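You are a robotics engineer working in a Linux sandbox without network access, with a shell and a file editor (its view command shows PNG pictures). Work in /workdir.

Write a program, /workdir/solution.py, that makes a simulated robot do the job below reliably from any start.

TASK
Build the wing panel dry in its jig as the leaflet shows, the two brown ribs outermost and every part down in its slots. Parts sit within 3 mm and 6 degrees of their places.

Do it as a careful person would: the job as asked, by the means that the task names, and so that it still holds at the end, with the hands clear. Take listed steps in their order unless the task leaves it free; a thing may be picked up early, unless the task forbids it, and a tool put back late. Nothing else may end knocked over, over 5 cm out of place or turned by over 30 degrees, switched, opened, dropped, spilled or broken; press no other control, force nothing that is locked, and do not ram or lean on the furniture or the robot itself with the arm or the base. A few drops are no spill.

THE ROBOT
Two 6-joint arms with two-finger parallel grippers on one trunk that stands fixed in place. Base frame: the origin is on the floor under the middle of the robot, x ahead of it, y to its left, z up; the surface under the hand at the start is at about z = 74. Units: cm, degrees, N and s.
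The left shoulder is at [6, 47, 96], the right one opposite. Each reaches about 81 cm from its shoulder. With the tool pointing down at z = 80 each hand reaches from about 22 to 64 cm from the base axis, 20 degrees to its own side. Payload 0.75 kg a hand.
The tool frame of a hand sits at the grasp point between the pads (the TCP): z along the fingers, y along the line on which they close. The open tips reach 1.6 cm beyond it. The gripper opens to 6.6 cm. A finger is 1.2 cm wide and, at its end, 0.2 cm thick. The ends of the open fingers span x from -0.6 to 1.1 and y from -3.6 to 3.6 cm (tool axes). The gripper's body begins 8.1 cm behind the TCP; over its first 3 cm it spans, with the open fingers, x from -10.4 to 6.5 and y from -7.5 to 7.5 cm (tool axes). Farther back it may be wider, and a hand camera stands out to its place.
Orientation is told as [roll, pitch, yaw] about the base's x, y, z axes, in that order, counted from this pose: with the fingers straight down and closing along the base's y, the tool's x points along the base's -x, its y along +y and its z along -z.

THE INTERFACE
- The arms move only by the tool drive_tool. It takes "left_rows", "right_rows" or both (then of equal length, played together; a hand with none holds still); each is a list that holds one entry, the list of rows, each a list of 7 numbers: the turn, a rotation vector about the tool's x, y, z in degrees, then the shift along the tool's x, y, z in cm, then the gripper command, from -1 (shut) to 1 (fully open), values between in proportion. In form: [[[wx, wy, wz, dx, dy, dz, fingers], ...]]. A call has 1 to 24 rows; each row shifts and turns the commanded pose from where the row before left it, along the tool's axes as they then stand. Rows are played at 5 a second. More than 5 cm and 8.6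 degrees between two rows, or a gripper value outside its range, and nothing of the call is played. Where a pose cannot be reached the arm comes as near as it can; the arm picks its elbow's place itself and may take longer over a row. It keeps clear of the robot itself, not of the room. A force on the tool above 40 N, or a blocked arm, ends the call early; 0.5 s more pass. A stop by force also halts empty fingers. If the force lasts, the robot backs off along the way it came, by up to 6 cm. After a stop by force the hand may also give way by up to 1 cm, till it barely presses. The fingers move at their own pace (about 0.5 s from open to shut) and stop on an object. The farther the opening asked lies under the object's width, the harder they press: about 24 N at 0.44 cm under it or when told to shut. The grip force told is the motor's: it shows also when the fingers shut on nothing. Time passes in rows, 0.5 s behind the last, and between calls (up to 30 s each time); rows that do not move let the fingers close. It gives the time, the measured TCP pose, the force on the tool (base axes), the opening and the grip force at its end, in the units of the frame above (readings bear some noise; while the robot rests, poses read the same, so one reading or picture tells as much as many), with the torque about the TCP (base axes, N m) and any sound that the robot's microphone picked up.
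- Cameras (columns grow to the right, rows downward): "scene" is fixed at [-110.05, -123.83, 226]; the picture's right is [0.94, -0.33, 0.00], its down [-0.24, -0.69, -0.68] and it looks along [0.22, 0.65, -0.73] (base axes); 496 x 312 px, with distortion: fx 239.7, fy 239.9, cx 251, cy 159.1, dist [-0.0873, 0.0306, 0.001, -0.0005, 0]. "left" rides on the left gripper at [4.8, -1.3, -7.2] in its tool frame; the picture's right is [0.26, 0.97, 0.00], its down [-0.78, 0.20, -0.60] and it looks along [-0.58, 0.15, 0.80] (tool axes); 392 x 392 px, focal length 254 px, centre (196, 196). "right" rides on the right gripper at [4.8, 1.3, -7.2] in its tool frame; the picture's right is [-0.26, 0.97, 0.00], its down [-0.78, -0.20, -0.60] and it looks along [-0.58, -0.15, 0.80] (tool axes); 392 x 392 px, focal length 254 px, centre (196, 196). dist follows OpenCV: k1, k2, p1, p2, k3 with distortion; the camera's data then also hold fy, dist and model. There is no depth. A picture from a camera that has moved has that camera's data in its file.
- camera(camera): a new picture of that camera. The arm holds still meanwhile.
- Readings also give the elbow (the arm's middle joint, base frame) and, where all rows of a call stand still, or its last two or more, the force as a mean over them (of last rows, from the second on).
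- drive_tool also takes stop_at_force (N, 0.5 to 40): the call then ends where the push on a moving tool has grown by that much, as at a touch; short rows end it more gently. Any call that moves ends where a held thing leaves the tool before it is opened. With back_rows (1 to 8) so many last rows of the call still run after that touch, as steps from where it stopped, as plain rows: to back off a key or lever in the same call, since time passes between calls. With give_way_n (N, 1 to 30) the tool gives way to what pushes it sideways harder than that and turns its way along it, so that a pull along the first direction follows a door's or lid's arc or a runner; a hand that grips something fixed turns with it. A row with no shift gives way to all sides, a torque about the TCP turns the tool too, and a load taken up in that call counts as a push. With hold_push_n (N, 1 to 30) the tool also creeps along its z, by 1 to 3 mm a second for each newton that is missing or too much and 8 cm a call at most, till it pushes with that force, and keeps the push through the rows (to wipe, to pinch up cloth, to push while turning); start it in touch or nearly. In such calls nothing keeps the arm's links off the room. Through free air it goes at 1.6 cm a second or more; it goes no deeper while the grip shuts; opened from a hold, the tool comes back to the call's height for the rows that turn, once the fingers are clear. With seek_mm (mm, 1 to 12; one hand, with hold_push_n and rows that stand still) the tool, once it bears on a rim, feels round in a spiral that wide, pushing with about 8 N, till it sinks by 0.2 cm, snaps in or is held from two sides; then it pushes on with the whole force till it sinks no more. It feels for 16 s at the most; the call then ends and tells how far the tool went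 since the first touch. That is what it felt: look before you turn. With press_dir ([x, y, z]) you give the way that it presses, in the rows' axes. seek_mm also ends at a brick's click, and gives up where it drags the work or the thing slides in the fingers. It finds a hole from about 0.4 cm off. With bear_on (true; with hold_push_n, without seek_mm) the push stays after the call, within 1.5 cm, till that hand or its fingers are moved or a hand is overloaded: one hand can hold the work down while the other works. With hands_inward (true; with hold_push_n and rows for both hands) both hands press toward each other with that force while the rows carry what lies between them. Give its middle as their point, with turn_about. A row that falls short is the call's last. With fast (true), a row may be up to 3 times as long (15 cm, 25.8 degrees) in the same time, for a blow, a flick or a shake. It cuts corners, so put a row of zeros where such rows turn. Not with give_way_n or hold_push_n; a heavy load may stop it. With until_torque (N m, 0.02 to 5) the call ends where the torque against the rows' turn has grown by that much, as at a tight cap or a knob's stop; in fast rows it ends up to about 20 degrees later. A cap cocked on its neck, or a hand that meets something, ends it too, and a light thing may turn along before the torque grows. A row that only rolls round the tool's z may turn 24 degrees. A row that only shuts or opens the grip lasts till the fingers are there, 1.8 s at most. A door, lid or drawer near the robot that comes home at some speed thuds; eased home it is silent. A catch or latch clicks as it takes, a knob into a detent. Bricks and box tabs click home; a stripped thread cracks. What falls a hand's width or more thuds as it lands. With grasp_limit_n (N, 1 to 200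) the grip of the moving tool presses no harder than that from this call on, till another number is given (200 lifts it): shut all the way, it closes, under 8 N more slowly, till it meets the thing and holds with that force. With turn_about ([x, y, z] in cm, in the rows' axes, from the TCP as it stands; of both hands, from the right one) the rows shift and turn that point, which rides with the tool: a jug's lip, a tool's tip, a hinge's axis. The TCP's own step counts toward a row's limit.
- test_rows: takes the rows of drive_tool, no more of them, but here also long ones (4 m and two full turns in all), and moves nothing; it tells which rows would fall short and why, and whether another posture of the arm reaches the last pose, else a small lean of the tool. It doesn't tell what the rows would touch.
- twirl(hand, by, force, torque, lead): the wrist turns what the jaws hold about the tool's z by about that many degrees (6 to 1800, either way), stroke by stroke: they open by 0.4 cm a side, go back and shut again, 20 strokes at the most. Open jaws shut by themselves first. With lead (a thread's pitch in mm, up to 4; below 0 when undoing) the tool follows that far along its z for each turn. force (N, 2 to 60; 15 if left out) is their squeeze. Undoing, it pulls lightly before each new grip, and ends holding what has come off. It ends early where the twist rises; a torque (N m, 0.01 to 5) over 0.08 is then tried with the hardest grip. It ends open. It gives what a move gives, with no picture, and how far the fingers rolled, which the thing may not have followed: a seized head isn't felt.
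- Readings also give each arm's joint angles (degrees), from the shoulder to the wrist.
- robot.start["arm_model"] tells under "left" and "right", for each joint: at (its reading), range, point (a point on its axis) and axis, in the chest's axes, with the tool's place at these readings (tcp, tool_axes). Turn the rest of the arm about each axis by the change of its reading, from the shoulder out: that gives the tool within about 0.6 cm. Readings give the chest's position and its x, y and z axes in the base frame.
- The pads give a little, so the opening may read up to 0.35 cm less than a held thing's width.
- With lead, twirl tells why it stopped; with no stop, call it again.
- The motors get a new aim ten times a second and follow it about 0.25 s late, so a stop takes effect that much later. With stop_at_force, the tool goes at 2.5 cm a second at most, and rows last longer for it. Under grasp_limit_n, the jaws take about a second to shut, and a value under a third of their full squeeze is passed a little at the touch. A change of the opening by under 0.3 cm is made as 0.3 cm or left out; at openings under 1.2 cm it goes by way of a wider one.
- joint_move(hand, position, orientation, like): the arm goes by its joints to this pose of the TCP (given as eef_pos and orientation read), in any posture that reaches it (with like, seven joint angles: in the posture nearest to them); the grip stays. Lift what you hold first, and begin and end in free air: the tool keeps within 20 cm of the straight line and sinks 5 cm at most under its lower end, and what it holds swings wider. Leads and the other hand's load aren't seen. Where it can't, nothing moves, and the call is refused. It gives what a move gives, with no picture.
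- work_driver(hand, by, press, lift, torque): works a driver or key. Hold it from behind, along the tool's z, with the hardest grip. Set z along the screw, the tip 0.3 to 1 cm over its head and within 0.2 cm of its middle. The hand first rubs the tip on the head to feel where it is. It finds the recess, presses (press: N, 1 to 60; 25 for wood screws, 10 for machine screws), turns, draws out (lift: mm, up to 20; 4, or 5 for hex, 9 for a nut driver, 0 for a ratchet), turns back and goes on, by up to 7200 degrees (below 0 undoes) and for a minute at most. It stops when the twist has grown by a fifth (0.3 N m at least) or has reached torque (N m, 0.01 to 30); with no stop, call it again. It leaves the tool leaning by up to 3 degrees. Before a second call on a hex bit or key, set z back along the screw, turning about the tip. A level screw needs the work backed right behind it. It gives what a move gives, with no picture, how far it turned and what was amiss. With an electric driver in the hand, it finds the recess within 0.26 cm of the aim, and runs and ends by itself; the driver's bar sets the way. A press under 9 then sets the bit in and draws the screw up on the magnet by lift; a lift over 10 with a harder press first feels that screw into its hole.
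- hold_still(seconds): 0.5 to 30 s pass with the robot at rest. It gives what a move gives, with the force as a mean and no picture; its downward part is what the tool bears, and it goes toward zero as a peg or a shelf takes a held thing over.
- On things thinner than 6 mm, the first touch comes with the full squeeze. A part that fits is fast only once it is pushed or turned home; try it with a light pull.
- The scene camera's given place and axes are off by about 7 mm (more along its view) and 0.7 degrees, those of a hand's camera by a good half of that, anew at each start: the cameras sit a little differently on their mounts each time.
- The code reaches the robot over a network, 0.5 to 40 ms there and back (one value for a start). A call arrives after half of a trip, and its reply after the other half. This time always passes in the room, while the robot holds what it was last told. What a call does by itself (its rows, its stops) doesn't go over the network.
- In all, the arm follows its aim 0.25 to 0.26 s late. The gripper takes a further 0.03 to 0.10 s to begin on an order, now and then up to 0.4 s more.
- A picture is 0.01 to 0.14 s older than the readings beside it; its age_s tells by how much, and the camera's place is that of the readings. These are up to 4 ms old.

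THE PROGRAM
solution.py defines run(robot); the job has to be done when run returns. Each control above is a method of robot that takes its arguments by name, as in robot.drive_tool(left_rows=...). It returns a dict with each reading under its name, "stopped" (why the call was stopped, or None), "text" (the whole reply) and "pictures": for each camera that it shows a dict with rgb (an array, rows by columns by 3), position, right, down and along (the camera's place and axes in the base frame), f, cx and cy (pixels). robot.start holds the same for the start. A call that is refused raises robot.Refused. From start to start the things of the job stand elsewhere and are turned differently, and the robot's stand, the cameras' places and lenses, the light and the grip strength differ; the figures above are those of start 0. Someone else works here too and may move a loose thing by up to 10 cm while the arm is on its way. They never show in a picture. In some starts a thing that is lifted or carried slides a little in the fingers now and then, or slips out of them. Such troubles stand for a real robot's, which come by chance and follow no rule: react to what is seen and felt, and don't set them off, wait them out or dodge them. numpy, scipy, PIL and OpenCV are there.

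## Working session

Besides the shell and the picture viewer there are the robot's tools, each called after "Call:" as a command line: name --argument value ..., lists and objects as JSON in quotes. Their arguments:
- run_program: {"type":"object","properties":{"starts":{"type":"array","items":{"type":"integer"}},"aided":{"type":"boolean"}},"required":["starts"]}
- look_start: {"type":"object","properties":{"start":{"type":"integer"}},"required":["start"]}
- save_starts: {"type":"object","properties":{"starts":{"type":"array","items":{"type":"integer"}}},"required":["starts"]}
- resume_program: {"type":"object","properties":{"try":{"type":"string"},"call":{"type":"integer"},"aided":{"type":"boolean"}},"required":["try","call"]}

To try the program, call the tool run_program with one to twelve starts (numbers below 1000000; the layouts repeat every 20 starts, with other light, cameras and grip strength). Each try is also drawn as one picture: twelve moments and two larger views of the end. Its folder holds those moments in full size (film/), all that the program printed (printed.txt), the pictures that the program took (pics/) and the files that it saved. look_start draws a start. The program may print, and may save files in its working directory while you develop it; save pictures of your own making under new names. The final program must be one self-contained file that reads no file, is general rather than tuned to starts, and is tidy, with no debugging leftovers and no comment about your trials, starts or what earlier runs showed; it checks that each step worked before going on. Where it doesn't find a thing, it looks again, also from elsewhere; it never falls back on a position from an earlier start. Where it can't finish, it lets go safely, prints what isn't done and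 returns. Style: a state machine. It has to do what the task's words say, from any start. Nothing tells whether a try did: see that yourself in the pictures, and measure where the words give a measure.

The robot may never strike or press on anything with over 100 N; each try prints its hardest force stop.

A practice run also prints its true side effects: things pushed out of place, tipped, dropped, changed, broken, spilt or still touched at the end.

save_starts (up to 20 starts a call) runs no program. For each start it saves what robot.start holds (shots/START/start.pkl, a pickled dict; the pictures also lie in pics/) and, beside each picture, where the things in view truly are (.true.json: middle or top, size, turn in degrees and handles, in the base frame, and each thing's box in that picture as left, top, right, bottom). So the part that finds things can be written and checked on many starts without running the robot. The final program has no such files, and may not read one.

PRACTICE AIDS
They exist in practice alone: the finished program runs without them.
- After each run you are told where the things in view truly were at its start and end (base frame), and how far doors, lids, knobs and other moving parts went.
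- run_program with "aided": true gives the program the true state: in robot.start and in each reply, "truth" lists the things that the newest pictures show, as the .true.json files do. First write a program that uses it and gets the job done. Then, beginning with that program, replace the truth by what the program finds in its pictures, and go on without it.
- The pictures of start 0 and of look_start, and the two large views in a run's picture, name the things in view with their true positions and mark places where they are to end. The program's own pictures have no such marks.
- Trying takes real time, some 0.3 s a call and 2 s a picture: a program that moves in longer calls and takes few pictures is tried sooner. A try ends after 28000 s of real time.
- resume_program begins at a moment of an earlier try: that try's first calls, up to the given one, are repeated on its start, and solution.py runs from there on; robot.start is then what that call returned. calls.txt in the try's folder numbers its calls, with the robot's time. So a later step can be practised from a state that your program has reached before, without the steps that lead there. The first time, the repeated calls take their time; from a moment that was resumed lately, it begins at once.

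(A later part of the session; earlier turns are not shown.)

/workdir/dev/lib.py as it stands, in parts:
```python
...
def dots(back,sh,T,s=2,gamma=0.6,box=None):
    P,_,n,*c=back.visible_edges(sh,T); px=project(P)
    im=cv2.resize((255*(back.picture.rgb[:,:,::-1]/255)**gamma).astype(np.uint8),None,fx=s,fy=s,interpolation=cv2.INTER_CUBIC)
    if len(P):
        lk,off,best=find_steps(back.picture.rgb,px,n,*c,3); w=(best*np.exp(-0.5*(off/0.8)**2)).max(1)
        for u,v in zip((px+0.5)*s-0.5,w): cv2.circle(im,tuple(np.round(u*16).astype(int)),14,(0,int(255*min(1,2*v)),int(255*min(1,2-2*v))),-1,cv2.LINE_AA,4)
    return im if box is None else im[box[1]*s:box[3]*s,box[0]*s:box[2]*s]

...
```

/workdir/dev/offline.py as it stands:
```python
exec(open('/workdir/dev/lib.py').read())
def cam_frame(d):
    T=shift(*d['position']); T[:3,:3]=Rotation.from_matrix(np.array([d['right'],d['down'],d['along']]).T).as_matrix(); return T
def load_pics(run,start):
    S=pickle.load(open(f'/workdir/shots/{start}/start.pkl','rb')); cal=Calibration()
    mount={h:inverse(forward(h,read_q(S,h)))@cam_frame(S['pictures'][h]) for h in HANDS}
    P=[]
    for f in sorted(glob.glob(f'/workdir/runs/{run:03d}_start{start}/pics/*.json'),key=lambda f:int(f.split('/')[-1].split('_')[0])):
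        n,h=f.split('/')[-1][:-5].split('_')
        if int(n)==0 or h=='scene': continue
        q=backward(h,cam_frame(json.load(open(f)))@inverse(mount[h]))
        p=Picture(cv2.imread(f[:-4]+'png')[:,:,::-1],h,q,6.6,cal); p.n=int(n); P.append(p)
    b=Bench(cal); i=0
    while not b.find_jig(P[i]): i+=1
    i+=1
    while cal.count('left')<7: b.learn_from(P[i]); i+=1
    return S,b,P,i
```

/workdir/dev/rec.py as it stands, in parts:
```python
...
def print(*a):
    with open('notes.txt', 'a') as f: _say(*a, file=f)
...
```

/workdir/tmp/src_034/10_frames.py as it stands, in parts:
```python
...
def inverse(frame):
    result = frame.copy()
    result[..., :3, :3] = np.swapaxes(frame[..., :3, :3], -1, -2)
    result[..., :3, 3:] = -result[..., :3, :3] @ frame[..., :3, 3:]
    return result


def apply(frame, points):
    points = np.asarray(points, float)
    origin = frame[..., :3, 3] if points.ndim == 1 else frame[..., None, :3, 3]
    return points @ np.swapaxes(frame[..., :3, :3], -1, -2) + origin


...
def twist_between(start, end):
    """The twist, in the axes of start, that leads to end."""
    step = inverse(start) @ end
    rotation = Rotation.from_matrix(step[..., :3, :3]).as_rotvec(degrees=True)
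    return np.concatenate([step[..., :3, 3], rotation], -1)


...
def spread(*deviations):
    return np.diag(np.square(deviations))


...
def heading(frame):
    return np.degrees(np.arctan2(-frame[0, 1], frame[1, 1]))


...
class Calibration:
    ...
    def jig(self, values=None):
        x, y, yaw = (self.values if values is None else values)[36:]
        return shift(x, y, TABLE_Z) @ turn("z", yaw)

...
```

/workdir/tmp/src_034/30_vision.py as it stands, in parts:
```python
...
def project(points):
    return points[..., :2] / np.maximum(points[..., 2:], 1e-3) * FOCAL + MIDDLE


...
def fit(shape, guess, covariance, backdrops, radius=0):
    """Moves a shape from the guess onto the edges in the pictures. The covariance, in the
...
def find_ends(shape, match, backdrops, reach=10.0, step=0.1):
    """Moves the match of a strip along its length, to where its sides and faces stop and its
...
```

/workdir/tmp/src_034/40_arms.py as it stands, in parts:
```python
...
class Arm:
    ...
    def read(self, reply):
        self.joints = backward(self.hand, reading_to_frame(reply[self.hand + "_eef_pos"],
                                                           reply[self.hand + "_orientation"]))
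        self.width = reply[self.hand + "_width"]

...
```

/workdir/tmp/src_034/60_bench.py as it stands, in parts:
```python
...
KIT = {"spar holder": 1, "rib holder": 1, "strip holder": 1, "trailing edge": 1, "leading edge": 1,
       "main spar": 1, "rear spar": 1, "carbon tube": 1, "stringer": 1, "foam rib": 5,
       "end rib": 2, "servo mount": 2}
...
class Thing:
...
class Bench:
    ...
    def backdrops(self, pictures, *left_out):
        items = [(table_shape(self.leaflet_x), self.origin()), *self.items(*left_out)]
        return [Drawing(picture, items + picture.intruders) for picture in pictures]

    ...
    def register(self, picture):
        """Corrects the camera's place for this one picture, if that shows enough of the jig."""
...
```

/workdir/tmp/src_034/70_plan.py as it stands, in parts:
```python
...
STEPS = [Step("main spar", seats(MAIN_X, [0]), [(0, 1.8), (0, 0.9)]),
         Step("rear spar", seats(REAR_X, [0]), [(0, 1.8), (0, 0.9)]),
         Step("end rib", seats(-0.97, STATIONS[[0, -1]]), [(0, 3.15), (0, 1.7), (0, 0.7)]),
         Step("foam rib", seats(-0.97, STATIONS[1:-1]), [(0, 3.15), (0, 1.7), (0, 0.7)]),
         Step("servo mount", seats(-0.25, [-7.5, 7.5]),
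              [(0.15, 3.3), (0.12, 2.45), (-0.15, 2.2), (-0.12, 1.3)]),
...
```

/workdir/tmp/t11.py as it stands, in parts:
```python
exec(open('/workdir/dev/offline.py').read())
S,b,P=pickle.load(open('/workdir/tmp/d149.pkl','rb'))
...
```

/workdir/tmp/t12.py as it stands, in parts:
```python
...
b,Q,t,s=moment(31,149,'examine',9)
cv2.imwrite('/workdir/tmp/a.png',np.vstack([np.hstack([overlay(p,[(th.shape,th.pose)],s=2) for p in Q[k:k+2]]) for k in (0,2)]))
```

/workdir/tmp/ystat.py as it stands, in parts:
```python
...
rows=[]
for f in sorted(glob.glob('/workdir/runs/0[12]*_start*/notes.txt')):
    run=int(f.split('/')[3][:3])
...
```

```bash
cd /workdir && cat > dev/t_tube2.py <<'EOF'
exec(open('/workdir/dev/offline.py').read())
start=int(sys.argv[1])
S,b,P,i=load_pics(34,start)
J=b.calibration.jig(); print('jig',J[:3,3],heading(J))
b.things=[]
for st in STEPS:
    for s in st.seats:
        t=Thing(st.kind,J@s); t.seat=s; b.things.append(t)
pics=[b.register(p) for p in P[-4:]]
for kind in ('carbon tube','stringer'):
    th=[t for t in b.things if t.kind==kind][0]; seat=J@th.seat
    bk=b.backdrops(pics,th)
    r=fit(th.shape,seat,spread(0.15,0.15,0.15,1,1,0.7),bk); r2=find_ends(th.shape,r,bk)
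    print(start,kind,'fit',twist_between(seat,r.pose),'ends',twist_between(seat,r2.pose),round(r2.score,2),'sd',np.sqrt(np.diag(r2.covariance))[1])
    for p,k in zip(pics,bk):
        r=fit(th.shape,r2.pose,spread(0.15,0.6,0.15,1,1,0.7),[k]); print('    ',p.n,p.hand,twist_between(seat,r.pose),round(r.score,2),'sd',np.sqrt(np.diag(r.covariance))[1].round(2))
    if kind=='carbon tube' and len(sys.argv)>2:
        ims=[]
        for p,k in zip(pics,bk):
            for end in (-1,1):
                c=project(apply(inverse(k.camera)@seat,[0,end*th.shape.high[1],0.5]))
                if np.abs(c-195).max()<190:
                    big=dots(k,th.shape,seat,s=8); big=cv2.copyMakeBorder(big,200,200,200,200,0)
                    x,y=(c*8).astype(int)+200; im=big[y-160:y+160,x-160:x+160].copy(); cv2.putText(im,f'{p.n} end {end}',(5,15),0,0.5,(0,255,255),1); ims.append(im)
        while len(ims)%4: ims.append(0*ims[0])
        cv2.imwrite('tmp/a.png',np.vstack([np.hstack(ims[i:i+4]) for i in range(0,len(ims),4)]))
EOF
python dev/t_tube2.py 163 1; sed -n 1,333p src/60_bench.py
```

```text
jig [ 56.56 -13.07  74.  ] 0.17574149937379213
163 carbon tube fit [-0.08  0.17  0.02  0.28 -0.05 -0.15] ends [-0.08  0.2   0.02  0.19 -0.06 -0.13] 0.42 sd 0.06386386365306039
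     815 right [-0.1   0.17  0.03  0.13 -0.07 -0.15] 0.46 sd 0.28
     817 right [-0.11  0.21 -0.    0.15 -0.07 -0.14] 0.56 sd 0.16
     821 left [-0.05  0.2   0.03  0.16 -0.04 -0.05] 0.55 sd 0.6
     825 left [-0.04  0.2   0.01  0.19 -0.04  0.02] 0.29 sd 0.6
163 stringer fit [-0.01 -0.1   0.03 -0.11 -0.22 -0.05] ends [-0.01 -0.11  0.03 -0.09 -0.38 -0.05] 0.54 sd 0.043528782927277535
     815 right [-0.02 -0.11  0.03 -0.1  -0.42 -0.04] 0.57 sd 0.13
     817 right [-0.01 -0.11  0.   -0.09 -0.39 -0.05] 0.48 sd 0.18
     821 left [-0.01 -0.08  0.04 -0.07 -0.47 -0.05] 0.55 sd 0.3
     825 left [-0.01 -0.12  0.04 -0.1  -0.44 -0.03] 0.56 sd 0.11


# ---------------------------------------------------------------- the bench

KIT = {"spar holder": 1, "rib holder": 1, "strip holder": 1, "trailing edge": 1, "leading edge": 1,
       "main spar": 1, "rear spar": 1, "carbon tube": 1, "stringer": 1, "foam rib": 5,
       "end rib": 2, "servo mount": 2}
SLOTS = {"spar holder": [(("main spar", "rear spar"), shift(2, 0, 0.58)),
                         (("rear spar", "main spar"), shift(-2, 0, 0.58))],
         "rib holder": [(("foam rib", "end rib"), shift(0, 3.5 * k, 0.58)) for k in range(-3, 4)],
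         "strip holder": [(("carbon tube",), shift(8.2, 0, 1.4)),
                          (("stringer",), shift(4.2, 0, 1.4)),
                          (("leading edge",), shift(-0.55, 0, 1.4)),
                          (("trailing edge",), shift(-6.8, 0, 1.4))]}
FREE_ENDED = ("carbon tube", "stringer")
REVERSIBLE = ("main spar", "rear spar", *FREE_ENDED)
PROFILED = ("leading edge", "trailing edge")
STRIPS = (*REVERSIBLE, *PROFILED)
HALF_TURN = turn("z", 180)
UPRIGHT = [np.eye(4)]
WORK_AREA = np.array([(32, -40), (68, 24)])
SURE, LIKELY, FAINT = 0.3, 0.24, 0.16


class Thing:
    def __init__(self, kind, pose):
        self.kind, self.shape, self.pose = kind, SHAPES[kind], pose
        self.length = norm(self.shape.high - self.shape.low)
        self.seat, self.examined = None, False
        self.presses = self.rests = self.doubts = 0

    @property
    def middle(self):
        return apply(self.pose, self.shape.centre)


def filled(holder):
    """A holder as one shape with the parts that it is made for."""
    shape = Shape().include(SHAPES[holder], np.eye(4))
    for kinds, slot in SLOTS[holder]:
        if kinds[0] != "trailing edge":
            shape.include(SHAPES[kinds[0]], slot)
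    return shape.finish()


def showing(backdrops, shape, pose, count=3):
    """The backdrops that show the most of a shape."""
    points = apply(pose, shape.outline(2.0))

    def worth(backdrop):
        seen = apply(inverse(backdrop.camera), points)
        x, y = np.round(project(seen)).astype(int).T
        inside = (x >= 0) & (x < SIZE) & (y >= 0) & (y < SIZE)
        return (~backdrop.hidden[y[inside], x[inside]] / norm(seen[inside])).sum()

    return [b for b in sorted(backdrops, key=worth, reverse=True)[:count] if worth(b) > 0]


def strength(result):
    return (result.score - 0.2) * result.count ** 0.5


def is_match(result, score=LIKELY):
    return result.score > score and result.count > 30


def best_fit(shape, guesses, doubt, backdrops, radius):
    results = [fit(shape, guess, doubt, showing(backdrops, shape, guess), radius) for guess in guesses]
    return max(results, key=strength, default=Fit(None, 0, 0, None))


def tumbled(kind, tilted):
    """The ways in which a part may lie after a fall: rolled about its length, and maybe tilted."""
    shape = SHAPES[kind]
    size = shape.high - shape.low
    along, across = "xy" if size[0] > size[1] else "yx"
    last_roll = {"carbon tube": 0, "stringer": 90, "main spar": 180, "rear spar": 180}.get(kind, 330)
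    rises = (0, -2.8, 2.8, -5.6, 5.6) if tilted else (0,)
    turns = [turn(across, np.degrees(rise / size.max())) @ turn(along, roll) @ shift(*-shape.centre)
             for rise in rises for roll in range(0, last_roll + 1, 30)]
    return [shift(z=-apply(turned, shape.vertices)[:, 2].min()) @ turned for turned in turns]


def about_middle(shape, frames):
    return shift(*shape.centre) @ frames @ shift(*-shape.centre)


def best_roll(shape, pose, backdrops, end_view):
    """Turns a strip about its length, or end for end, to what a view of its end bears out."""
    to_middle = adjoint(shift(*shape.centre))
    doubt, end_doubt = spread(0.4, 0.3, 0.4, 1, 8, 1), spread(0.25, 0.1, 0.25, 0.3, 4, 0.3)
    turns = (turn("z", [[0], [180]]) @ turn("y", np.arange(0, 360, 30))).reshape(-1, 4, 4)
    results = [fit(shape, pose @ turned, carried(doubt, to_middle), backdrops, 6)
               for turned in about_middle(shape, turns)]

    def worth(result):
        return result.score + fit(shape, result.pose, carried(end_doubt, to_middle), end_view, 10).score

    return max(filter(is_match, results), key=worth, default=Fit(pose, 0, 0, None)).pose


def most_upright(kind, pose):
    """Of the poses in which a part looks the same, the one that is nearest to upright."""
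    rolls = {"carbon tube": np.arange(360), "stringer": [0, 180]}.get(kind, [0])
    poses = pose @ about_middle(SHAPES[kind], turn("y", rolls))
    return poses[poses[:, 2, 2].argmax()]


class Bench:
    """What is known of the things on the table."""

    def __init__(self, calibration):
        self.calibration, self.things, self.fallen = calibration, [], set()
        self.bare, self.clutter = np.zeros(Relief.CELLS, np.float32), 3.5
        self.leaflet_x = 11.0  # right behind the jig, unless it is seen to stand farther back

    def area(self):
        """The part of the table, around the jig, where the kit may be."""
        x, y = self.calibration.jig()[:2, 3]
        return np.array([(x - 26, y - 54), (x + 18, y + 51)])

    def origin(self):
        """The frame on which the table and the leaflet depend: the jig's, or while that is being
        searched for, the middle of the area before the robot."""
        if self.calibration.sightings:
            return self.calibration.jig()
        return shift(*WORK_AREA.mean(0), TABLE_Z)

    def items(self, *left_out):
        items = [(SHAPES["jig"], self.calibration.jig())] if self.calibration.sightings else []
        return items + [(thing.shape, thing.pose) for thing in self.things if thing not in left_out]

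    def relief(self, *left_out):
        return Relief(self.items(*left_out), self.origin() @ shift(self.leaflet_x), self.clutter)

    def backdrops(self, pictures, *left_out):
        items = [(table_shape(self.leaflet_x), self.origin()), *self.items(*left_out)]
        return [Drawing(picture, items + picture.intruders) for picture in pictures]

    def behind_jig(self, picture):
        """The backdrop for a camera that may be off so far that the jig seems sunk in the table."""
        table = (table_shape(self.leaflet_x), self.origin() @ shift(z=-6))
        return [Drawing(picture, [table, *self.items()[1:], *picture.intruders])]

    def on_jig(self, points):
        local = apply(inverse(self.calibration.jig()), points)
        return (np.abs(local[..., :2]) < SHAPES["jig"].high[:2]).all(-1)

    def missing(self, kind):
        return KIT[kind] - sum(thing.kind == kind for thing in self.things)

    def free_slots(self, part):
        """The poses, either way round, that a part would have in its empty places in the holders."""
        poses = [holder.pose @ slot for holder in self.things
                 for kinds, slot in SLOTS.get(holder.kind, ()) if part.kind == kinds[0]]
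        others = [thing for thing in self.things if thing is not part and thing.kind not in SLOTS]
        poses = [pose for pose in poses
                 if all(norm(other.middle - apply(pose, part.shape.centre)) > 2.5 for other in others)]
        return np.reshape([(pose, pose @ HALF_TURN) for pose in poses], (-1, 4, 4))

    def find_jig(self, picture):
        """Searches one picture for the jig, with a camera that is still off by some degrees."""
        shape, doubt = SHAPES["jig"], spread(1.5, 1.5, 1.5, 3, 3, 3)
        guesses = search(shape, UPRIGHT, self.backdrops([picture]), [0], WORK_AREA, 16, 36)
        guesses = [guess for guess in guesses if abs(heading(guess)) < 45]
        backdrops = self.behind_jig(picture)
        best = best_fit(shape, guesses[:6], doubt, backdrops, 30)
        if best.count:
            best = best_fit(shape, best.pose @ shift(y=np.arange(-10, 11, 5)), doubt, backdrops, 20)
        if best.score < SURE or best.count < 200:
            return False
        self.calibration.guess_jig(best.pose)
        self.calibration.learn(picture.hand, picture.joints, inverse(picture.camera) @ best.pose,
                               best.covariance)
        return True

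    def learn_from(self, picture):
        """Improves the calibration by the jig in a picture; tells whether that showed it."""
        calibration, backdrops = self.calibration, self.behind_jig(picture)
        doubt = calibration.doubt(picture.hand, picture.joints)
        radius = 40 if calibration.count(picture.hand) < 3 else 16
        best = Fit(None, 0, 0, None)
        for widening in (1, 2, 4)[:3 if radius == 40 else 1]:
            result = fit(SHAPES["jig"], calibration.jig(), doubt * widening + spread(*[0.2] * 6),
                         backdrops, radius)
            best = max(best, result, key=strength)
            if best.score > 0.5:
                break
        if best.score < SURE or best.count < 150:
            return False
        best = fit(SHAPES["jig"], best.pose, spread(2, 2, 2, 5, 5, 5), backdrops)
        calibration.learn(picture.hand, picture.joints, inverse(picture.camera) @ best.pose,
                          best.covariance)
        return True

    def register(self, picture):
        """Corrects the camera's place for this one picture, if that shows enough of the jig."""
        doubt = 4 * self.calibration.doubt(picture.hand, picture.joints)
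        result = fit(SHAPES["jig"], self.origin(), doubt, self.behind_jig(picture))
        if result.score > SURE and result.count > 150:
            true_camera = self.origin() @ inverse(result.pose) @ picture.camera
            picture.correction = inverse(picture.camera) @ true_camera
        return picture

    def contents(self, holder):
        """The parts that stand in a holder."""
        return [thing for thing in self.things for _, slot in SLOTS.get(holder.kind, ())
                if thing is not holder and norm((thing.pose - holder.pose @ slot)[:3, 3]) < 0.6]

    def review(self, pictures, area):
        """Checks the loose things against new pictures, and searches the area for missing ones."""
        if self.fallen:
            self.measure_leaflet()
        for thing in sorted([thing for thing in self.things if thing.seat is None],
                            key=lambda thing: thing.kind in SLOTS):
            result = best_fit(thing.shape, [thing.pose], spread(0.2, 0.2, 0.1, 0.5, 0.5, 0.5),
                              self.backdrops(pictures, thing), 0)
            if result.count > 60 and result.score + 0.05 * len(self.contents(thing)) < LIKELY:
                self.things.remove(thing)
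        for kind in KIT:
            find = self.find_holder if kind in SLOTS else self.find_part
            while self.missing(kind) and find(kind, pictures, area):
                pass
        self.map_bare_table(pictures)

    def add(self, kind, result):
        """Takes a match as a new thing, if it is a sure one and no other thing is in its place."""
        thing = Thing(kind, result.pose)
        peers = [other for other in self.things if (other.kind in SLOTS) == (kind in SLOTS)]
        if not is_match(result, SURE) or any(norm(peer.middle - thing.middle) < 1.0 for peer in peers):
            return None
        thing.examined = kind not in STRIPS and kind not in self.fallen
        self.things.append(thing)
        return thing

    def find_holder(self, kind, pictures, area):
        backdrops, doubt = self.backdrops(pictures), spread(0.4, 0.6, 0.05, 0.1, 0.1, 2)
        for shape in (filled(kind), SHAPES[kind]):
            guesses = search(shape, UPRIGHT, backdrops, [0], area, 6)
            result = best_fit(shape, guesses, doubt, backdrops, 12)
            if result.score < 0.7 * SURE:
                continue
            pitch = 5 if kind == "spar holder" else 3.5
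            result = best_fit(shape, result.pose @ shift(y=[-pitch, 0, pitch]), doubt, backdrops, 8)
            holder = Thing(kind, result.pose)
            self.things.append(holder)
            parts = self.find_in_slots(holder, pictures)
            self.things.remove(holder)
            result = best_fit(holder.shape, [holder.pose], doubt / 9, self.backdrops(pictures), 0)
            if self.add(kind, result._replace(score=result.score + 0.05 * len(parts))):
                return True
        return False

    def find_in_slots(self, holder, pictures):
        """Finds out which part, if any, stands in each place where a holder is meant to have one."""
        slots = [(kinds, Thing(kinds[0], holder.pose @ slot)) for kinds, slot in SLOTS[holder.kind]]
        slots = [(kinds, stand_in) for kinds, stand_in in slots
                 if all(norm(thing.middle - stand_in.middle) > 1 for thing in self.things
                        if thing is not holder)]
        self.things += [stand_in for _, stand_in in slots]
        doubt, parts = spread(0.1, 0.1, 0.05, 0.3, 0.3, 0.3), []
        for kinds, stand_in in slots:
            self.things.remove(stand_in)
            backdrops = showing(self.backdrops(pictures), stand_in.shape, stand_in.pose)
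            guesses = [stand_in.pose, stand_in.pose @ HALF_TURN]
            results = {kind: best_fit(SHAPES[kind], guesses, doubt, backdrops, 0) for kind in kinds}
            kind = max(kinds, key=lambda kind: strength(results[kind]))
            if results[kind].count and sum(part.kind == kind for part in parts) < KIT[kind]:
                parts += filter(None, [self.add(kind, results[kind])])
        return parts

    def match_standing(self, kind, backdrops, area, hints):
        shape = SHAPES[kind]
        doubt = spread(0.4, 0.8, 0.4, 2, 8, 60 / norm(shape.high - shape.low))
        guesses = search(shape, UPRIGHT, backdrops, [0, 0.6, 1.4], area, 6, 6.0)
        result = best_fit(shape, [*hints, *guesses], doubt, backdrops, 12)
        if not result.count:
            return result
        unrolled = result.pose @ turn("y", np.degrees(np.arcsin(result.pose[2, 0])))
        results = [best_fit(shape, [guess], doubt, backdrops, 12)
                   for guess in (unrolled, unrolled @ HALF_TURN)]
        return max([result, *results],
                   key=lambda result: strength(result) * result.pose[2, 2] ** 4 if result.count else 0)

    def match_fallen(self, kind, backdrops, area):
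        """In a small area the part may also lie on top of other things."""
        shape, small = SHAPES[kind], np.ptp(area, axis=0).max() < 45
        size = shape.high - shape.low
        doubt = carried(spread(0.5, 0.5, 0.5, *np.where(size == size.max(), 12, 80 / size.max())),
                        adjoint(shift(*shape.centre)))
        heights = np.arange(0, 5.0 if small else 1.5, 0.7)
        results = [best_fit(shape, [guess], doubt, backdrops, 14)
                   for guess in search(shape, tumbled(kind, small), backdrops, heights, area, 24, 6.0)]
        flips = about_middle(shape, from_twist(180 * np.eye(6)[[3, 4, 5]]))
        guesses = [guess for result in sorted(results, key=strength)[-3:] if result.count
                   for guess in (result.pose, *result.pose @ flips)]
        return best_fit(shape, guesses, doubt / 2, backdrops, 10)

    def match(self, kind, backdrops, area, hints=()):
        """The best match of a part within an area, whichever way round it is."""
        result = self.match_standing(kind, backdrops, area, hints)
        if kind in self.fallen:
            fallen = self.match_fallen(kind, backdrops, area)
            if strength(fallen) > 1.1 * strength(result):
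                result = fallen
        if not is_match(result):
            return result
        if kind in STRIPS:
            result = find_ends(SHAPES[kind], result, backdrops)
        return result._replace(pose=most_upright(kind, result.pose))

    def find_part(self, kind, pictures, area):
        result = self.match(kind, self.backdrops(pictures), area)
        return result.count and self.add(kind, result)

    def map_bare_table(self, pictures):
        """Marks where the pictures show nothing but the table top."""
        x, y = Relief.centres()
        points = np.stack(np.broadcast_arrays(x, y, TABLE_Z), -1)
        votes = np.zeros(Relief.CELLS, np.float32)
        for backdrop in self.backdrops(pictures):
            pixels, free = in_sight(backdrop, points)
            vote = 0.5 - misfit(true_tones(backdrop)[0] - tone(np.float32(COLOURS["table"])))
            votes += free * sample(np.float32(vote) * ~backdrop.hidden * (backdrop.face <= 1), pixels)
        self.bare = np.where(votes == 0, self.bare, votes)

    def measure_leaflet(self):
        """The leaflet stands behind the last line along the jig on which the table is bare."""
        xs, ys = np.arange(self.leaflet_x, 24, 0.5), np.arange(-24, 24, 0.5)
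        lines = np.stack(np.broadcast_arrays(xs[:, None], ys, 0), -1)
        votes = Relief.under(self.bare, apply(self.origin(), lines))
        bare = ((votes > 0).mean(1) > 0.5) & ((votes < 0).mean(1) < 0.1)
        self.leaflet_x = (xs[bare] - 1).max(initial=self.leaflet_x)
```

View /workdir/tmp/a.png

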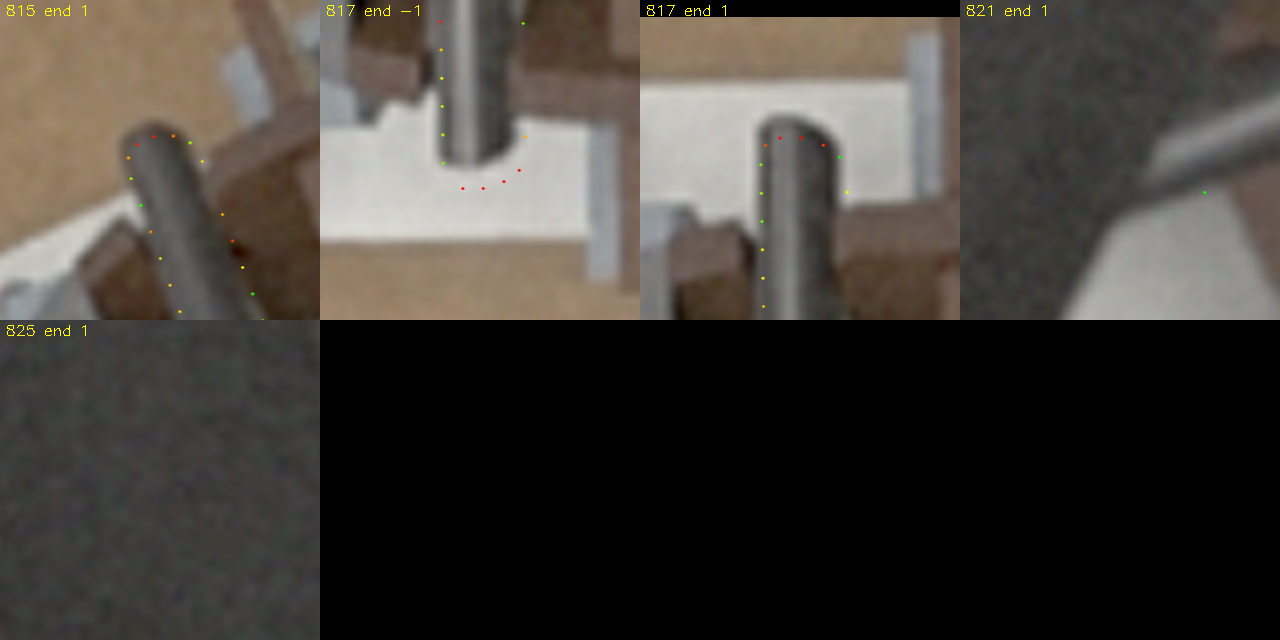

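```bash
cd /workdir && for s in 156 157 158 159 160 161; do python dev/t_tube2.py $s | grep -v '^ '; done > tmp/o1.txt & cd /workdir; for s in 162 164 165 166 167; do python dev/t_tube2.py $s | grep -v '^ '; done > tmp/o2.txt; wait; cat tmp/o1.txt tmp/o2.txt
```

```text
jig [50.75 -3.03 74.  ] 0.307882569094192
156 carbon tube fit [-0.1   0.09  0.01 -0.04 -0.11  0.01] ends [-0.1   0.09  0.01 -0.05 -0.19  0.01] 0.36 sd 0.02550709113122438
156 stringer fit [-0.03 -0.02  0.05  0.02 -0.35 -0.  ] ends [-0.03 -0.03  0.05  0.01 -0.61 -0.  ] 0.53 sd 0.04004611527868212
jig [56.22 -8.82 74.  ] -0.2560562275424977
157 carbon tube fit [-0.07 -0.06  0.02  0.02 -0.04 -0.1 ] ends [-0.07 -0.06  0.02  0.03 -0.06 -0.1 ] 0.32 sd 0.03622019271201097
157 stringer fit [ 0.04 -0.04  0.01 -0.05 -0.47 -0.11] ends [ 0.04 -0.05  0.01 -0.04 -0.85 -0.11] 0.56 sd 0.05694943292434587
jig [51.31 -3.29 74.  ] 0.18640889492233825
158 carbon tube fit [-0.1   0.02  0.04 -0.01 -0.07 -0.04] ends [-0.1   0.02  0.04 -0.01 -0.1  -0.04] 0.52 sd 0.02626467797253211
158 stringer fit [-0.04 -0.11  0.04 -0.08 -0.07  0.03] ends [-0.04 -0.13  0.05 -0.06 -0.11  0.03] 0.53 sd 0.05461433246094523
jig [56.31 -8.99 74.  ] -0.45995085749181847
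159 carbon tube fit [-0.03  0.04  0.   -0.04 -0.04  0.05] ends [-0.03  0.05  0.   -0.06 -0.06  0.05] 0.32 sd 0.03674163980806823
159 stringer fit [ 0.06 -0.12  0.02 -0.16 -0.94 -0.1 ] ends [ 0.06 -0.13  0.02 -0.12 -1.74 -0.09] 0.44 sd 0.051117090521444544
jig [56.55  0.61 74.  ] -0.8336205732238228
160 carbon tube fit [-0.01  0.2   0.    0.22 -0.04 -0.11] ends [-0.01  0.22  0.    0.15 -0.07 -0.11] 0.37 sd 0.04777160012594966
160 stringer fit [ 0.07  0.08  0.03  0.04 -0.67 -0.02] ends [ 0.07  0.09  0.03 -0.   -1.19 -0.04] 0.59 sd 0.06474031643429408
jig [ 51.05 -17.89  74.  ] 0.5523152363661554
161 carbon tube fit [0.08 0.   0.04 0.11 0.03 0.06] ends [0.08 0.   0.04 0.11 0.03 0.06] 0.46 sd 0.03169244668834271
161 stringer fit [ 0.12 -0.11  0.03 -0.05 -0.1  -0.08] ends [ 0.12 -0.12  0.03 -0.03 -0.21 -0.07] 0.66 sd 0.047245001526788365
jig [51.24 -4.61 74.  ] -1.1907083172696913
162 carbon tube fit [-0.08  0.13 -0.01  0.17 -0.05 -0.08] ends [-0.08  0.14 -0.02  0.14 -0.06 -0.07] 0.4 sd 0.037522371385108715
162 stringer fit [-0.01 -0.05  0.01  0.07 -0.   -0.09] ends [-0.01 -0.05  0.01  0.08 -0.01 -0.09] 0.52 sd 0.0478089625436781
jig [51.45 -4.13 74.  ] -0.5511586746204249
164 carbon tube fit [-0.01  0.1   0.05  0.02 -0.01  0.06] ends [-0.01  0.11  0.05 -0.   -0.02  0.06] 0.45 sd 0.03335577256335182
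164 stringer fit [ 0.03  0.    0.03  0.04 -0.35 -0.01] ends [ 0.04  0.    0.02  0.02 -0.62 -0.01] 0.5 sd 0.04739855673647792
jig [51.16 -3.   74.  ] 0.7352754381064649
165 carbon tube fit [-0.02 -0.02  0.03 -0.16 -0.05  0.12] ends [-0.02 -0.03  0.03 -0.14 -0.08  0.11] 0.38 sd 0.11871362724763448
165 stringer fit [ 0.04  0.05  0.05  0.12 -0.3   0.02] ends [ 0.04  0.06  0.06  0.1  -0.55  0.02] 0.56 sd 0.0491449706688867
jig [ 51.52 -18.09  74.  ] 0.29638505678052585
166 carbon tube fit [ 0.06  0.04  0.01 -0.24  0.07  0.08] ends [ 0.06  0.04  0.01 -0.26  0.12  0.08] 0.46 sd 0.0311579151113875
166 stringer fit [ 0.11 -0.11  0.03 -0.11 -0.28  0.05] ends [ 0.12 -0.12  0.03 -0.09 -0.56  0.06] 0.64 sd 0.04007824071949709
jig [51.4  -3.79 74.  ] -0.11094685224713809
167 carbon tube fit [-0.05  0.16  0.08  0.28  0.02  0.04] ends [-0.05  0.17  0.08  0.27  0.06  0.04] 0.44 sd 0.03811499946809662
167 stringer fit [ 0.03 -0.03  0.06  0.05 -0.01  0.15] ends [ 0.03 -0.04  0.06  0.07 -0.02  0.15] 0.64 sd 0.042778486789936954
```

```bash
cd /workdir && ls -d runs/*/notes.txt | cut -c6-8 | uniq -c | tr '\n' ' '; sed -i 's/runs\/0\[12\]\*/runs\/0[123]*/' tmp/ystat.py; python tmp/ystat.py | tail -150; cat src/40_arms.py
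```

```text
      9 011       1 012       1 014       8 015       6 016       1 017      12 018      10 019      12 020      12 021       1 026       1 031       1 032      12 033 stringer 53
   016_start20 [ 0.01  0.09 -0.2    nan]
   016_start24 [-0.02  0.11 -0.04   nan]
   016_start26 [-0.09  0.23  0.16   nan]
   016_start28 [ 0.02  0.05 -0.23   nan]
   016_start32 [ 0.07  0.06 -0.34   nan]
   016_start37 [-0.02  0.05 -0.14 -0.1 ]
   018_start40 [-0.01  0.02 -0.06 -0.08]
   018_start41 [ 0.03  0.03 -0.02 -0.05]
   018_start43 [-0.   -0.01  0.29   nan]
   018_start44 [0.01 0.01 0.05 0.01]
   018_start46 [0.   0.18 0.08 0.05]
   018_start48 [ 0.01 -0.04 -0.01  0.02]
   018_start50 [ 0.01  0.06 -0.07 -0.12]
   018_start52 [-0.01  0.13 -0.02 -0.03]
   018_start53 [ 0.01 -0.05  0.01 -0.04]
   018_start55 [ 0.05  0.04 -0.25   nan]
   018_start57 [-0.03  0.16 -0.15 -0.14]
   018_start59 [-0.01  0.04  0.18  0.14]
   019_start60 [ 0.  0.  0. nan]
   019_start62 [-0.03  0.04 -0.02 -0.03]
   019_start66 [ 0.   -0.    0.03  0.03]
   019_start67 [ 0.01 -0.02  0.03  0.  ]
   019_start69 [-0.01 -0.13  0.04  0.07]
   020_start100 [-0.02 -0.    0.     nan]
   020_start102 [ 0.03  0.04 -0.01  0.  ]
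   020_start103 [-0.    0.04  0.02 -0.01]
   020_start104 [ 0.   -0.02 -0.    0.01]
   020_start105 [ 0.   -0.12  0.1   0.09]
   020_start106 [-0.02 -0.   -0.06 -0.1 ]
   020_start107 [-0.04  0.04 -0.04 -0.03]
   020_start108 [ 0.01 -0.12  0.11   nan]
   020_start110 [-0.65  0.35 -0.02   nan]
   020_start111 [ 0.02 -0.03  0.09  0.11]
   021_start112 [ 0.08  0.16 -0.19 -0.17]
   021_start113 [ 0.02 -0.02 -0.01 -0.01]
   021_start114 [ 0.02 -0.18  0.08  0.09]
   021_start115 [-0.   -0.08  0.04  0.05]
   021_start116 [ 0.    0.07 -0.06   nan]
   021_start117 [-0.   -0.06  0.03  0.05]
   021_start118 [-0.01  0.14 -0.16 -0.17]
   021_start119 [ 0.   -0.1   0.07  0.1 ]
   021_start120 [-0.01  0.08 -0.03 -0.03]
   021_start121 [ 0.02 -0.14  0.11  0.06]
   021_start122 [ 0.    0.06 -0.24   nan]
   021_start123 [0.11 0.17 0.12 0.07]
   033_start72 [-0.02  0.09 -0.11   nan]
   033_start73 [ 0.02 -0.07  0.01 -0.02]
   033_start74 [-0.01  0.12 -0.05 -0.07]
   033_start75 [-0.07  0.31 -0.08 -0.02]
   033_start76 [ 0.01 -0.09 -0.01 -0.  ]
   033_start78 [ 0.01 -0.08  0.   -0.03]
   033_start81 [-0.    0.04 -0.04 -0.13]
   033_start82 [ 0.01  0.11 -0.01 -0.07]
slope inspect~aim [-0.39139524 -0.00861794] std 0.11458698667297651 mean -0.019230769230769232
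0 0.116 0.34
0.25 0.11 0.32
0.5 0.109 0.31
0.75 0.114 0.33
1 0.124 0.39
carbon tube 52
   016_start20 [-0.03  0.03  0.29   nan]
   016_start24 [ 0.18 -0.09  0.63   nan]
   016_start26 [-0.08 -0.46 -0.36   nan]
   016_start28 [ 0.11 -0.51 -0.08 -0.03]
   016_start32 [-0.02  0.03  0.06   nan]
   016_start37 [ 0.01  0.03  0.12 -0.01]
   018_start40 [ 0.02  0.15 -0.03  0.04]
   018_start41 [ 0.16 -0.37 -0.02 -0.16]
   018_start43 [-0.02 -0.05  0.13 -0.02]
   018_start44 [-0.01  0.06  0.22  0.2 ]
   018_start46 [-0.04  0.01  0.06 -0.05]
   018_start48 [ 0.19  0.33  0.02 -0.12]
   018_start50 [-0.01  0.12 -0.2  -0.11]
   018_start52 [ 0.02 -0.11  0.01 -0.1 ]
   018_start53 [-0.    0.12 -0.1  -0.06]
   018_start55 [ 0.21 -0.27  0.03   nan]
   018_start57 [-0.17 -0.14  0.1   0.  ]
   018_start59 [-0.   -0.08  0.06  0.08]
   019_start60 [-0.01 -0.04  0.09  0.19]
   019_start62 [-0.    0.16 -0.17 -0.09]
   019_start65 [ 0.03 -0.1   0.16 -0.1 ]
   019_start66 [ 0.01 -0.08  0.06 -0.02]
   019_start69 [ 0.03 -0.07 -0.02 -0.12]
   020_start100 [ 0.04 -0.07  0.02 -0.15]
   020_start101 [-0.03  0.06 -0.13   nan]
   020_start102 [-0.02  0.13 -0.09  0.1 ]
   020_start103 [ 0.   -1.37  0.97   nan]
   020_start104 [-0.19  0.2  -0.13 -0.07]
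   020_start105 [ 0.15 -0.    0.04 -0.08]
   020_start107 [ 0.02  0.07  0.01 -0.12]
   020_start109 [-0.02  0.05  0.01  0.13]
   020_start110 [-0.02  0.15 -0.05   nan]
   020_start111 [ 0.05  0.6  -0.04  0.05]
   021_start112 [ 0.19 -0.01  0.23   nan]
   021_start113 [-0.    0.11 -0.07 -0.01]
   021_start114 [ 0.01  0.07  0.04 -0.05]
   021_start115 [-0.01 -0.04 -0.01  0.03]
   021_start116 [-0.    0.15 -0.06   nan]
   021_start117 [-0.02 -0.06  0.24   nan]
   021_start118 [-0.09 -0.29  0.14  0.06]
   021_start119 [ 0.03  0.02 -0.09 -0.03]
   021_start120 [-0.05  0.41 -0.02   nan]
   021_start121 [ 0.02 -0.04  0.01 -0.05]
   021_start122 [ 0.   -0.11  0.11  0.01]
   021_start123 [-0.03  0.09 -0.04  0.01]
   033_start72 [-0.04  0.35 -0.13   nan]
   033_start76 [ 0.01 -0.02  0.07   nan]
   033_start77 [ 0.03 -0.01 -0.03   nan]
   033_start78 [-0.01  0.02  0.01 -0.1 ]
   033_start79 [0.01 0.   0.05 0.13]
   033_start80 [ 0.03  0.04 -0.02 -0.11]
   033_start82 [ 0.   -0.09  0.09 -0.05]
slope inspect~aim [-0.53760798  0.0466927 ] std 0.1373067216215912 mean 0.04155555555555556
0 0.143 0.63
0.25 0.134 0.61
0.5 0.131 0.58
0.75 0.134 0.56
1 0.143 0.54
# ---------------------------------------------------------------- arms

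FULL_OPENING, TIP = 6.6, 1.6
ROWS_PER_CALL, ROW_LIMITS = 24, (4.8, 8.4)


class Interrupted(Exception):
    """A move did not run to its end."""


def frame_to_reading(tool):
    angles = Rotation.from_matrix((tool @ DOWN)[:3, :3]).as_euler("xyz", degrees=True)
    return tool[:3, 3].round(1).tolist(), angles.round(1).tolist()


def reading_to_frame(position, orientation):
    tool = shift(*position)
    tool[:3, :3] = Rotation.from_euler("xyz", orientation, degrees=True).as_matrix()
    return tool @ DOWN


def weight_torques(hand, joints):
    """What the arm's own weight asks of each joint, in units of its full stretch."""
    nearby = joints + 0.5 * np.r_[np.eye(6), -np.eye(6)]
    heights = apply(forward(hand, nearby), [[0, 0, -WRIST_TO_TCP], [-1, 0, -11]])[..., 2]
    energy = heights @ [1, 1.2] + 0.8 * UPPER_ARM * np.cos(np.radians(nearby[:, 1] + ELBOW_OFFSET))
    return np.degrees(energy[:6] - energy[6:]) / 100


class Arm:
    """Moves one arm by its joints, and leads each joint by what its load and friction take."""

    SOFTNESS = np.array([0, 0.94, 0.92, 4.8, 2.0, 5.0])
    FRICTION = np.array([0.3, 0.12, 0.2, 0.15, 0.12, 0.3])
    LOAD_FRICTION = np.array([0, 0.48, 0.28, 0, 0, 0])
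    STILL = np.array([0.03, 0.06, 0.06, 0.08, 0.08, 0.1])

    def __init__(self, robot, hand, calibration):
        self.robot, self.hand, self.calibration = robot, hand, calibration
        self.trim = np.zeros((2, 6))
        self.opening = FULL_OPENING
        self.read(robot.start)
        self.command, self.in_step = forward(hand, self.joints), False

    @property
    def tool(self):
        return self.calibration.tool(self.hand, self.joints)

    def solve(self, tools):
        return self.calibration.joints(self.hand, tools)

    def read(self, reply):
        self.joints = backward(self.hand, reading_to_frame(reply[self.hand + "_eef_pos"],
                                                           reply[self.hand + "_orientation"]))
        self.width = reply[self.hand + "_width"]

    def picture(self):
        rgb = self.robot.camera(camera=self.hand)["pictures"][self.hand]["rgb"]
        return Picture(rgb, self.hand, self.joints, self.width, self.calibration)

    def call(self, control, **arguments):
        """Runs a move. Where it ends early, the robot's commanded pose is no longer known."""
        try:
            reply = control(**arguments)
        except self.robot.Refused as refusal:
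            raise Interrupted(str(refusal)) from refusal
        self.read(reply)
        if reply["stopped"] or "out of reach" in reply["text"]:
            self.command, self.in_step = forward(self.hand, self.joints), False
            raise Interrupted(reply["stopped"] or "a pose was out of reach")

    def jump(self, joints):
        """Lets the robot find its own way through free air, which also fixes its commanded pose."""
        position, orientation = frame_to_reading(forward(self.hand, joints))
        self.call(self.robot.joint_move, hand=self.hand, position=position, orientation=orientation,
                  like=np.insert(joints, 2, 0).tolist())
        self.command, self.in_step = reading_to_frame(position, orientation), True

    def send(self, commands):
        """Plays joint commands, one a row unless that is too long. Rows are rounded as the robot
        takes them."""
        grip = float(np.clip(2 * self.opening / FULL_OPENING - 1, -1, 1))
        rows, reached = [], [self.command]
        for tool in forward(self.hand, commands):
            lengths = norm(twist_between(reached[-1], tool).reshape(2, 3))
            for left in range(int(max(lengths / ROW_LIMITS)) + 1, 0, -1):
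                step = (twist_between(reached[-1], tool) / left).round(2)
                reached.append(reached[-1] @ from_twist(step))
                rows.append([*np.roll(step, 3).tolist(), grip])
        for first in range(0, len(rows), ROWS_PER_CALL):
            played = rows[first:first + ROWS_PER_CALL]
            self.call(self.robot.drive_tool, **{self.hand + "_rows": [played]})
            self.command = reached[first + len(played)]

    def lead(self, joints):
        """How far each command must lie from its joint to turn it backward, and forward."""
        load = weight_torques(self.hand, joints)
        friction = self.FRICTION + self.LOAD_FRICTION * np.abs(load)
        return self.SOFTNESS * load + [-friction, friction] + self.trim

    def glide(self, goals, touching=False):
        """Goes through these joint angles, one a row. Free moves teach it the friction."""
        commands, at, way = [], self.joints, np.zeros(6)
        for goal in goals:
            moving = np.abs(goal - at) > self.STILL
            way, at = np.where(moving, np.sign(goal - at), way), np.where(moving, goal, at)
            back, forth = self.lead(goal)
            commands.append(np.where(way, goal, at) + (back + forth + way * (forth - back)) / 2)
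        self.send(commands)
        if touching:
            return
        if norm(self.miss(self.calibration.tool(self.hand, goals[-1]), [0, 0, 0])) > 3:
            self.send([self.slack()])
            raise Interrupted("the arm is blocked on its way")
        lesson = 0.25 * np.clip(goals[-1] - self.joints, -0.4, 0.4)
        self.trim = np.clip(0.97 * self.trim + lesson * [way < 0, way > 0], -0.6, 0.6)

    def follow(self, path, pace=2.6, touching=False):
        """Follows a dense joint path at up to pace cm a row, starting and ending gently."""
        frames = forward(self.hand, path)
        steps = twist_between(frames[:-1], frames[1:])
        effort = np.max([norm(steps[:, :3]), norm(steps[:, 3:]) / 2.3,
                         np.abs(np.diff(path, axis=0)).max(1) / 3], 0)
        length = np.r_[0, np.cumsum(effort + 1e-6)]
        rows = int(length[-1] / pace) + 2
        speed = np.minimum(np.minimum(np.arange(rows), np.arange(rows)[::-1]) * 0.35 + 0.3, 1)
        marks = np.cumsum(speed) * length[-1] / speed.sum()
        if speed.sum() * pace < length[-1]:
            speed = np.insert(speed, rows // 2, [1, 1])
            marks = np.cumsum(speed) * length[-1] / speed.sum()
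        self.glide(np.stack([np.interp(marks, length, angles) for angles in path.T], 1), touching)

    def line(self, *tools, pace=1.2, touching=False):
        """Moves the tool in straight lines through these frames."""
        frames, shares = [self.tool[None]], np.linspace(0, 1, 13)[1:, None]
        for tool in tools:
            start = frames[-1][-1]
            frames.append(start @ from_twist(shares * twist_between(start, tool)))
        path = self.solve(np.concatenate(frames))
        if (joint_room(path) < -9).any():
            raise Interrupted("a straight move leaves the arm's reach")
        self.follow(path, pace, touching)

    def miss(self, tool, points):
        """How far points that ride with the tool lie from where they would be at that frame."""
        return apply(self.tool, points) - apply(tool, points)

    def settle(self, tool, points, tolerance, tries=5):
        """Corrects the tool until the points lie within the tolerance of their places, seen from
        above. The shoulder, which sticks the most, stays as it is if the height allows."""
        for _ in range(tries):
            if norm(self.miss(tool, points) * [1, 1, 0.25]).max() <= tolerance:
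                break
            goals = self.solve(shift(z=np.linspace(-0.15, 0.25, 17)) @ tool)
            self.glide([goals[np.abs(goals[:, 1] - self.joints[1]).argmin()]])

    def slack(self):
        """The command at which no joint pushes either way."""
        return self.joints + self.lead(self.joints).mean(0)

    def grip(self, opening):
        slack = self.slack()
        self.send([slack])
        self.opening = opening
        self.send([slack] * 2)
```

```bash
cd /workdir && grep -n -i -E "debug|trial|todo|open\(|pickle|truth|imwrite|start [0-9]|earlier|print\(" solution.py; sed -n 1,30p solution.py; python -c "import ast;ast.parse(open('solution.py').read());print('parses')"
```

```text
750:    trials = usable[RANDOM.integers(len(usable), size=200)]
751:    support = (1 - misfit(1.5 * (usable[None] - trials[:, None]))).sum(1)
752:    support *= np.exp(-0.5 * ((trials / [0.35, 0.2, 0.2]) ** 2).sum(1))
753:    cast = usable[misfit(usable - trials[support.argmax()]) < 0.3].mean(0)
2178:        print(f"Trouble: {reason}.")
2499:            print(f"Not done, since {self.reason}. Not in place: {', '.join(left)}.")
2501:            print("The wing panel is built.")
"""Builds the wing panel dry in its jig, with two arms and their hand cameras.

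The fixed jig serves to calibrate both arms. Every thing is found by matching
its shape against the pictures, and a state machine then carries the parts
into the jig in the leaflet's order. Units: cm, degrees and N.
"""
from collections import namedtuple
from itertools import product

import cv2
import numpy as np
from scipy.spatial import cKDTree
from scipy.spatial.transform import Rotation

cv2.setNumThreads(1)
RANDOM = np.random.default_rng(1)
TABLE_Z = 74.0
HANDS = ("right", "left")
SIDE = {"left": 1, "right": -1}


# ---------------------------------------------------------------- frames
# A frame is a 4 x 4 matrix, or a stack of them. A twist is a shift in cm
# followed by a rotation vector in degrees.

def shift(x=0.0, y=0.0, z=0.0):
    origin = np.stack(np.broadcast_arrays(x, y, z), -1)
    frame = np.tile(np.eye(4), origin.shape[:-1] + (1, 1))
    frame[..., :3, 3] = origin
    return frame
parses
```

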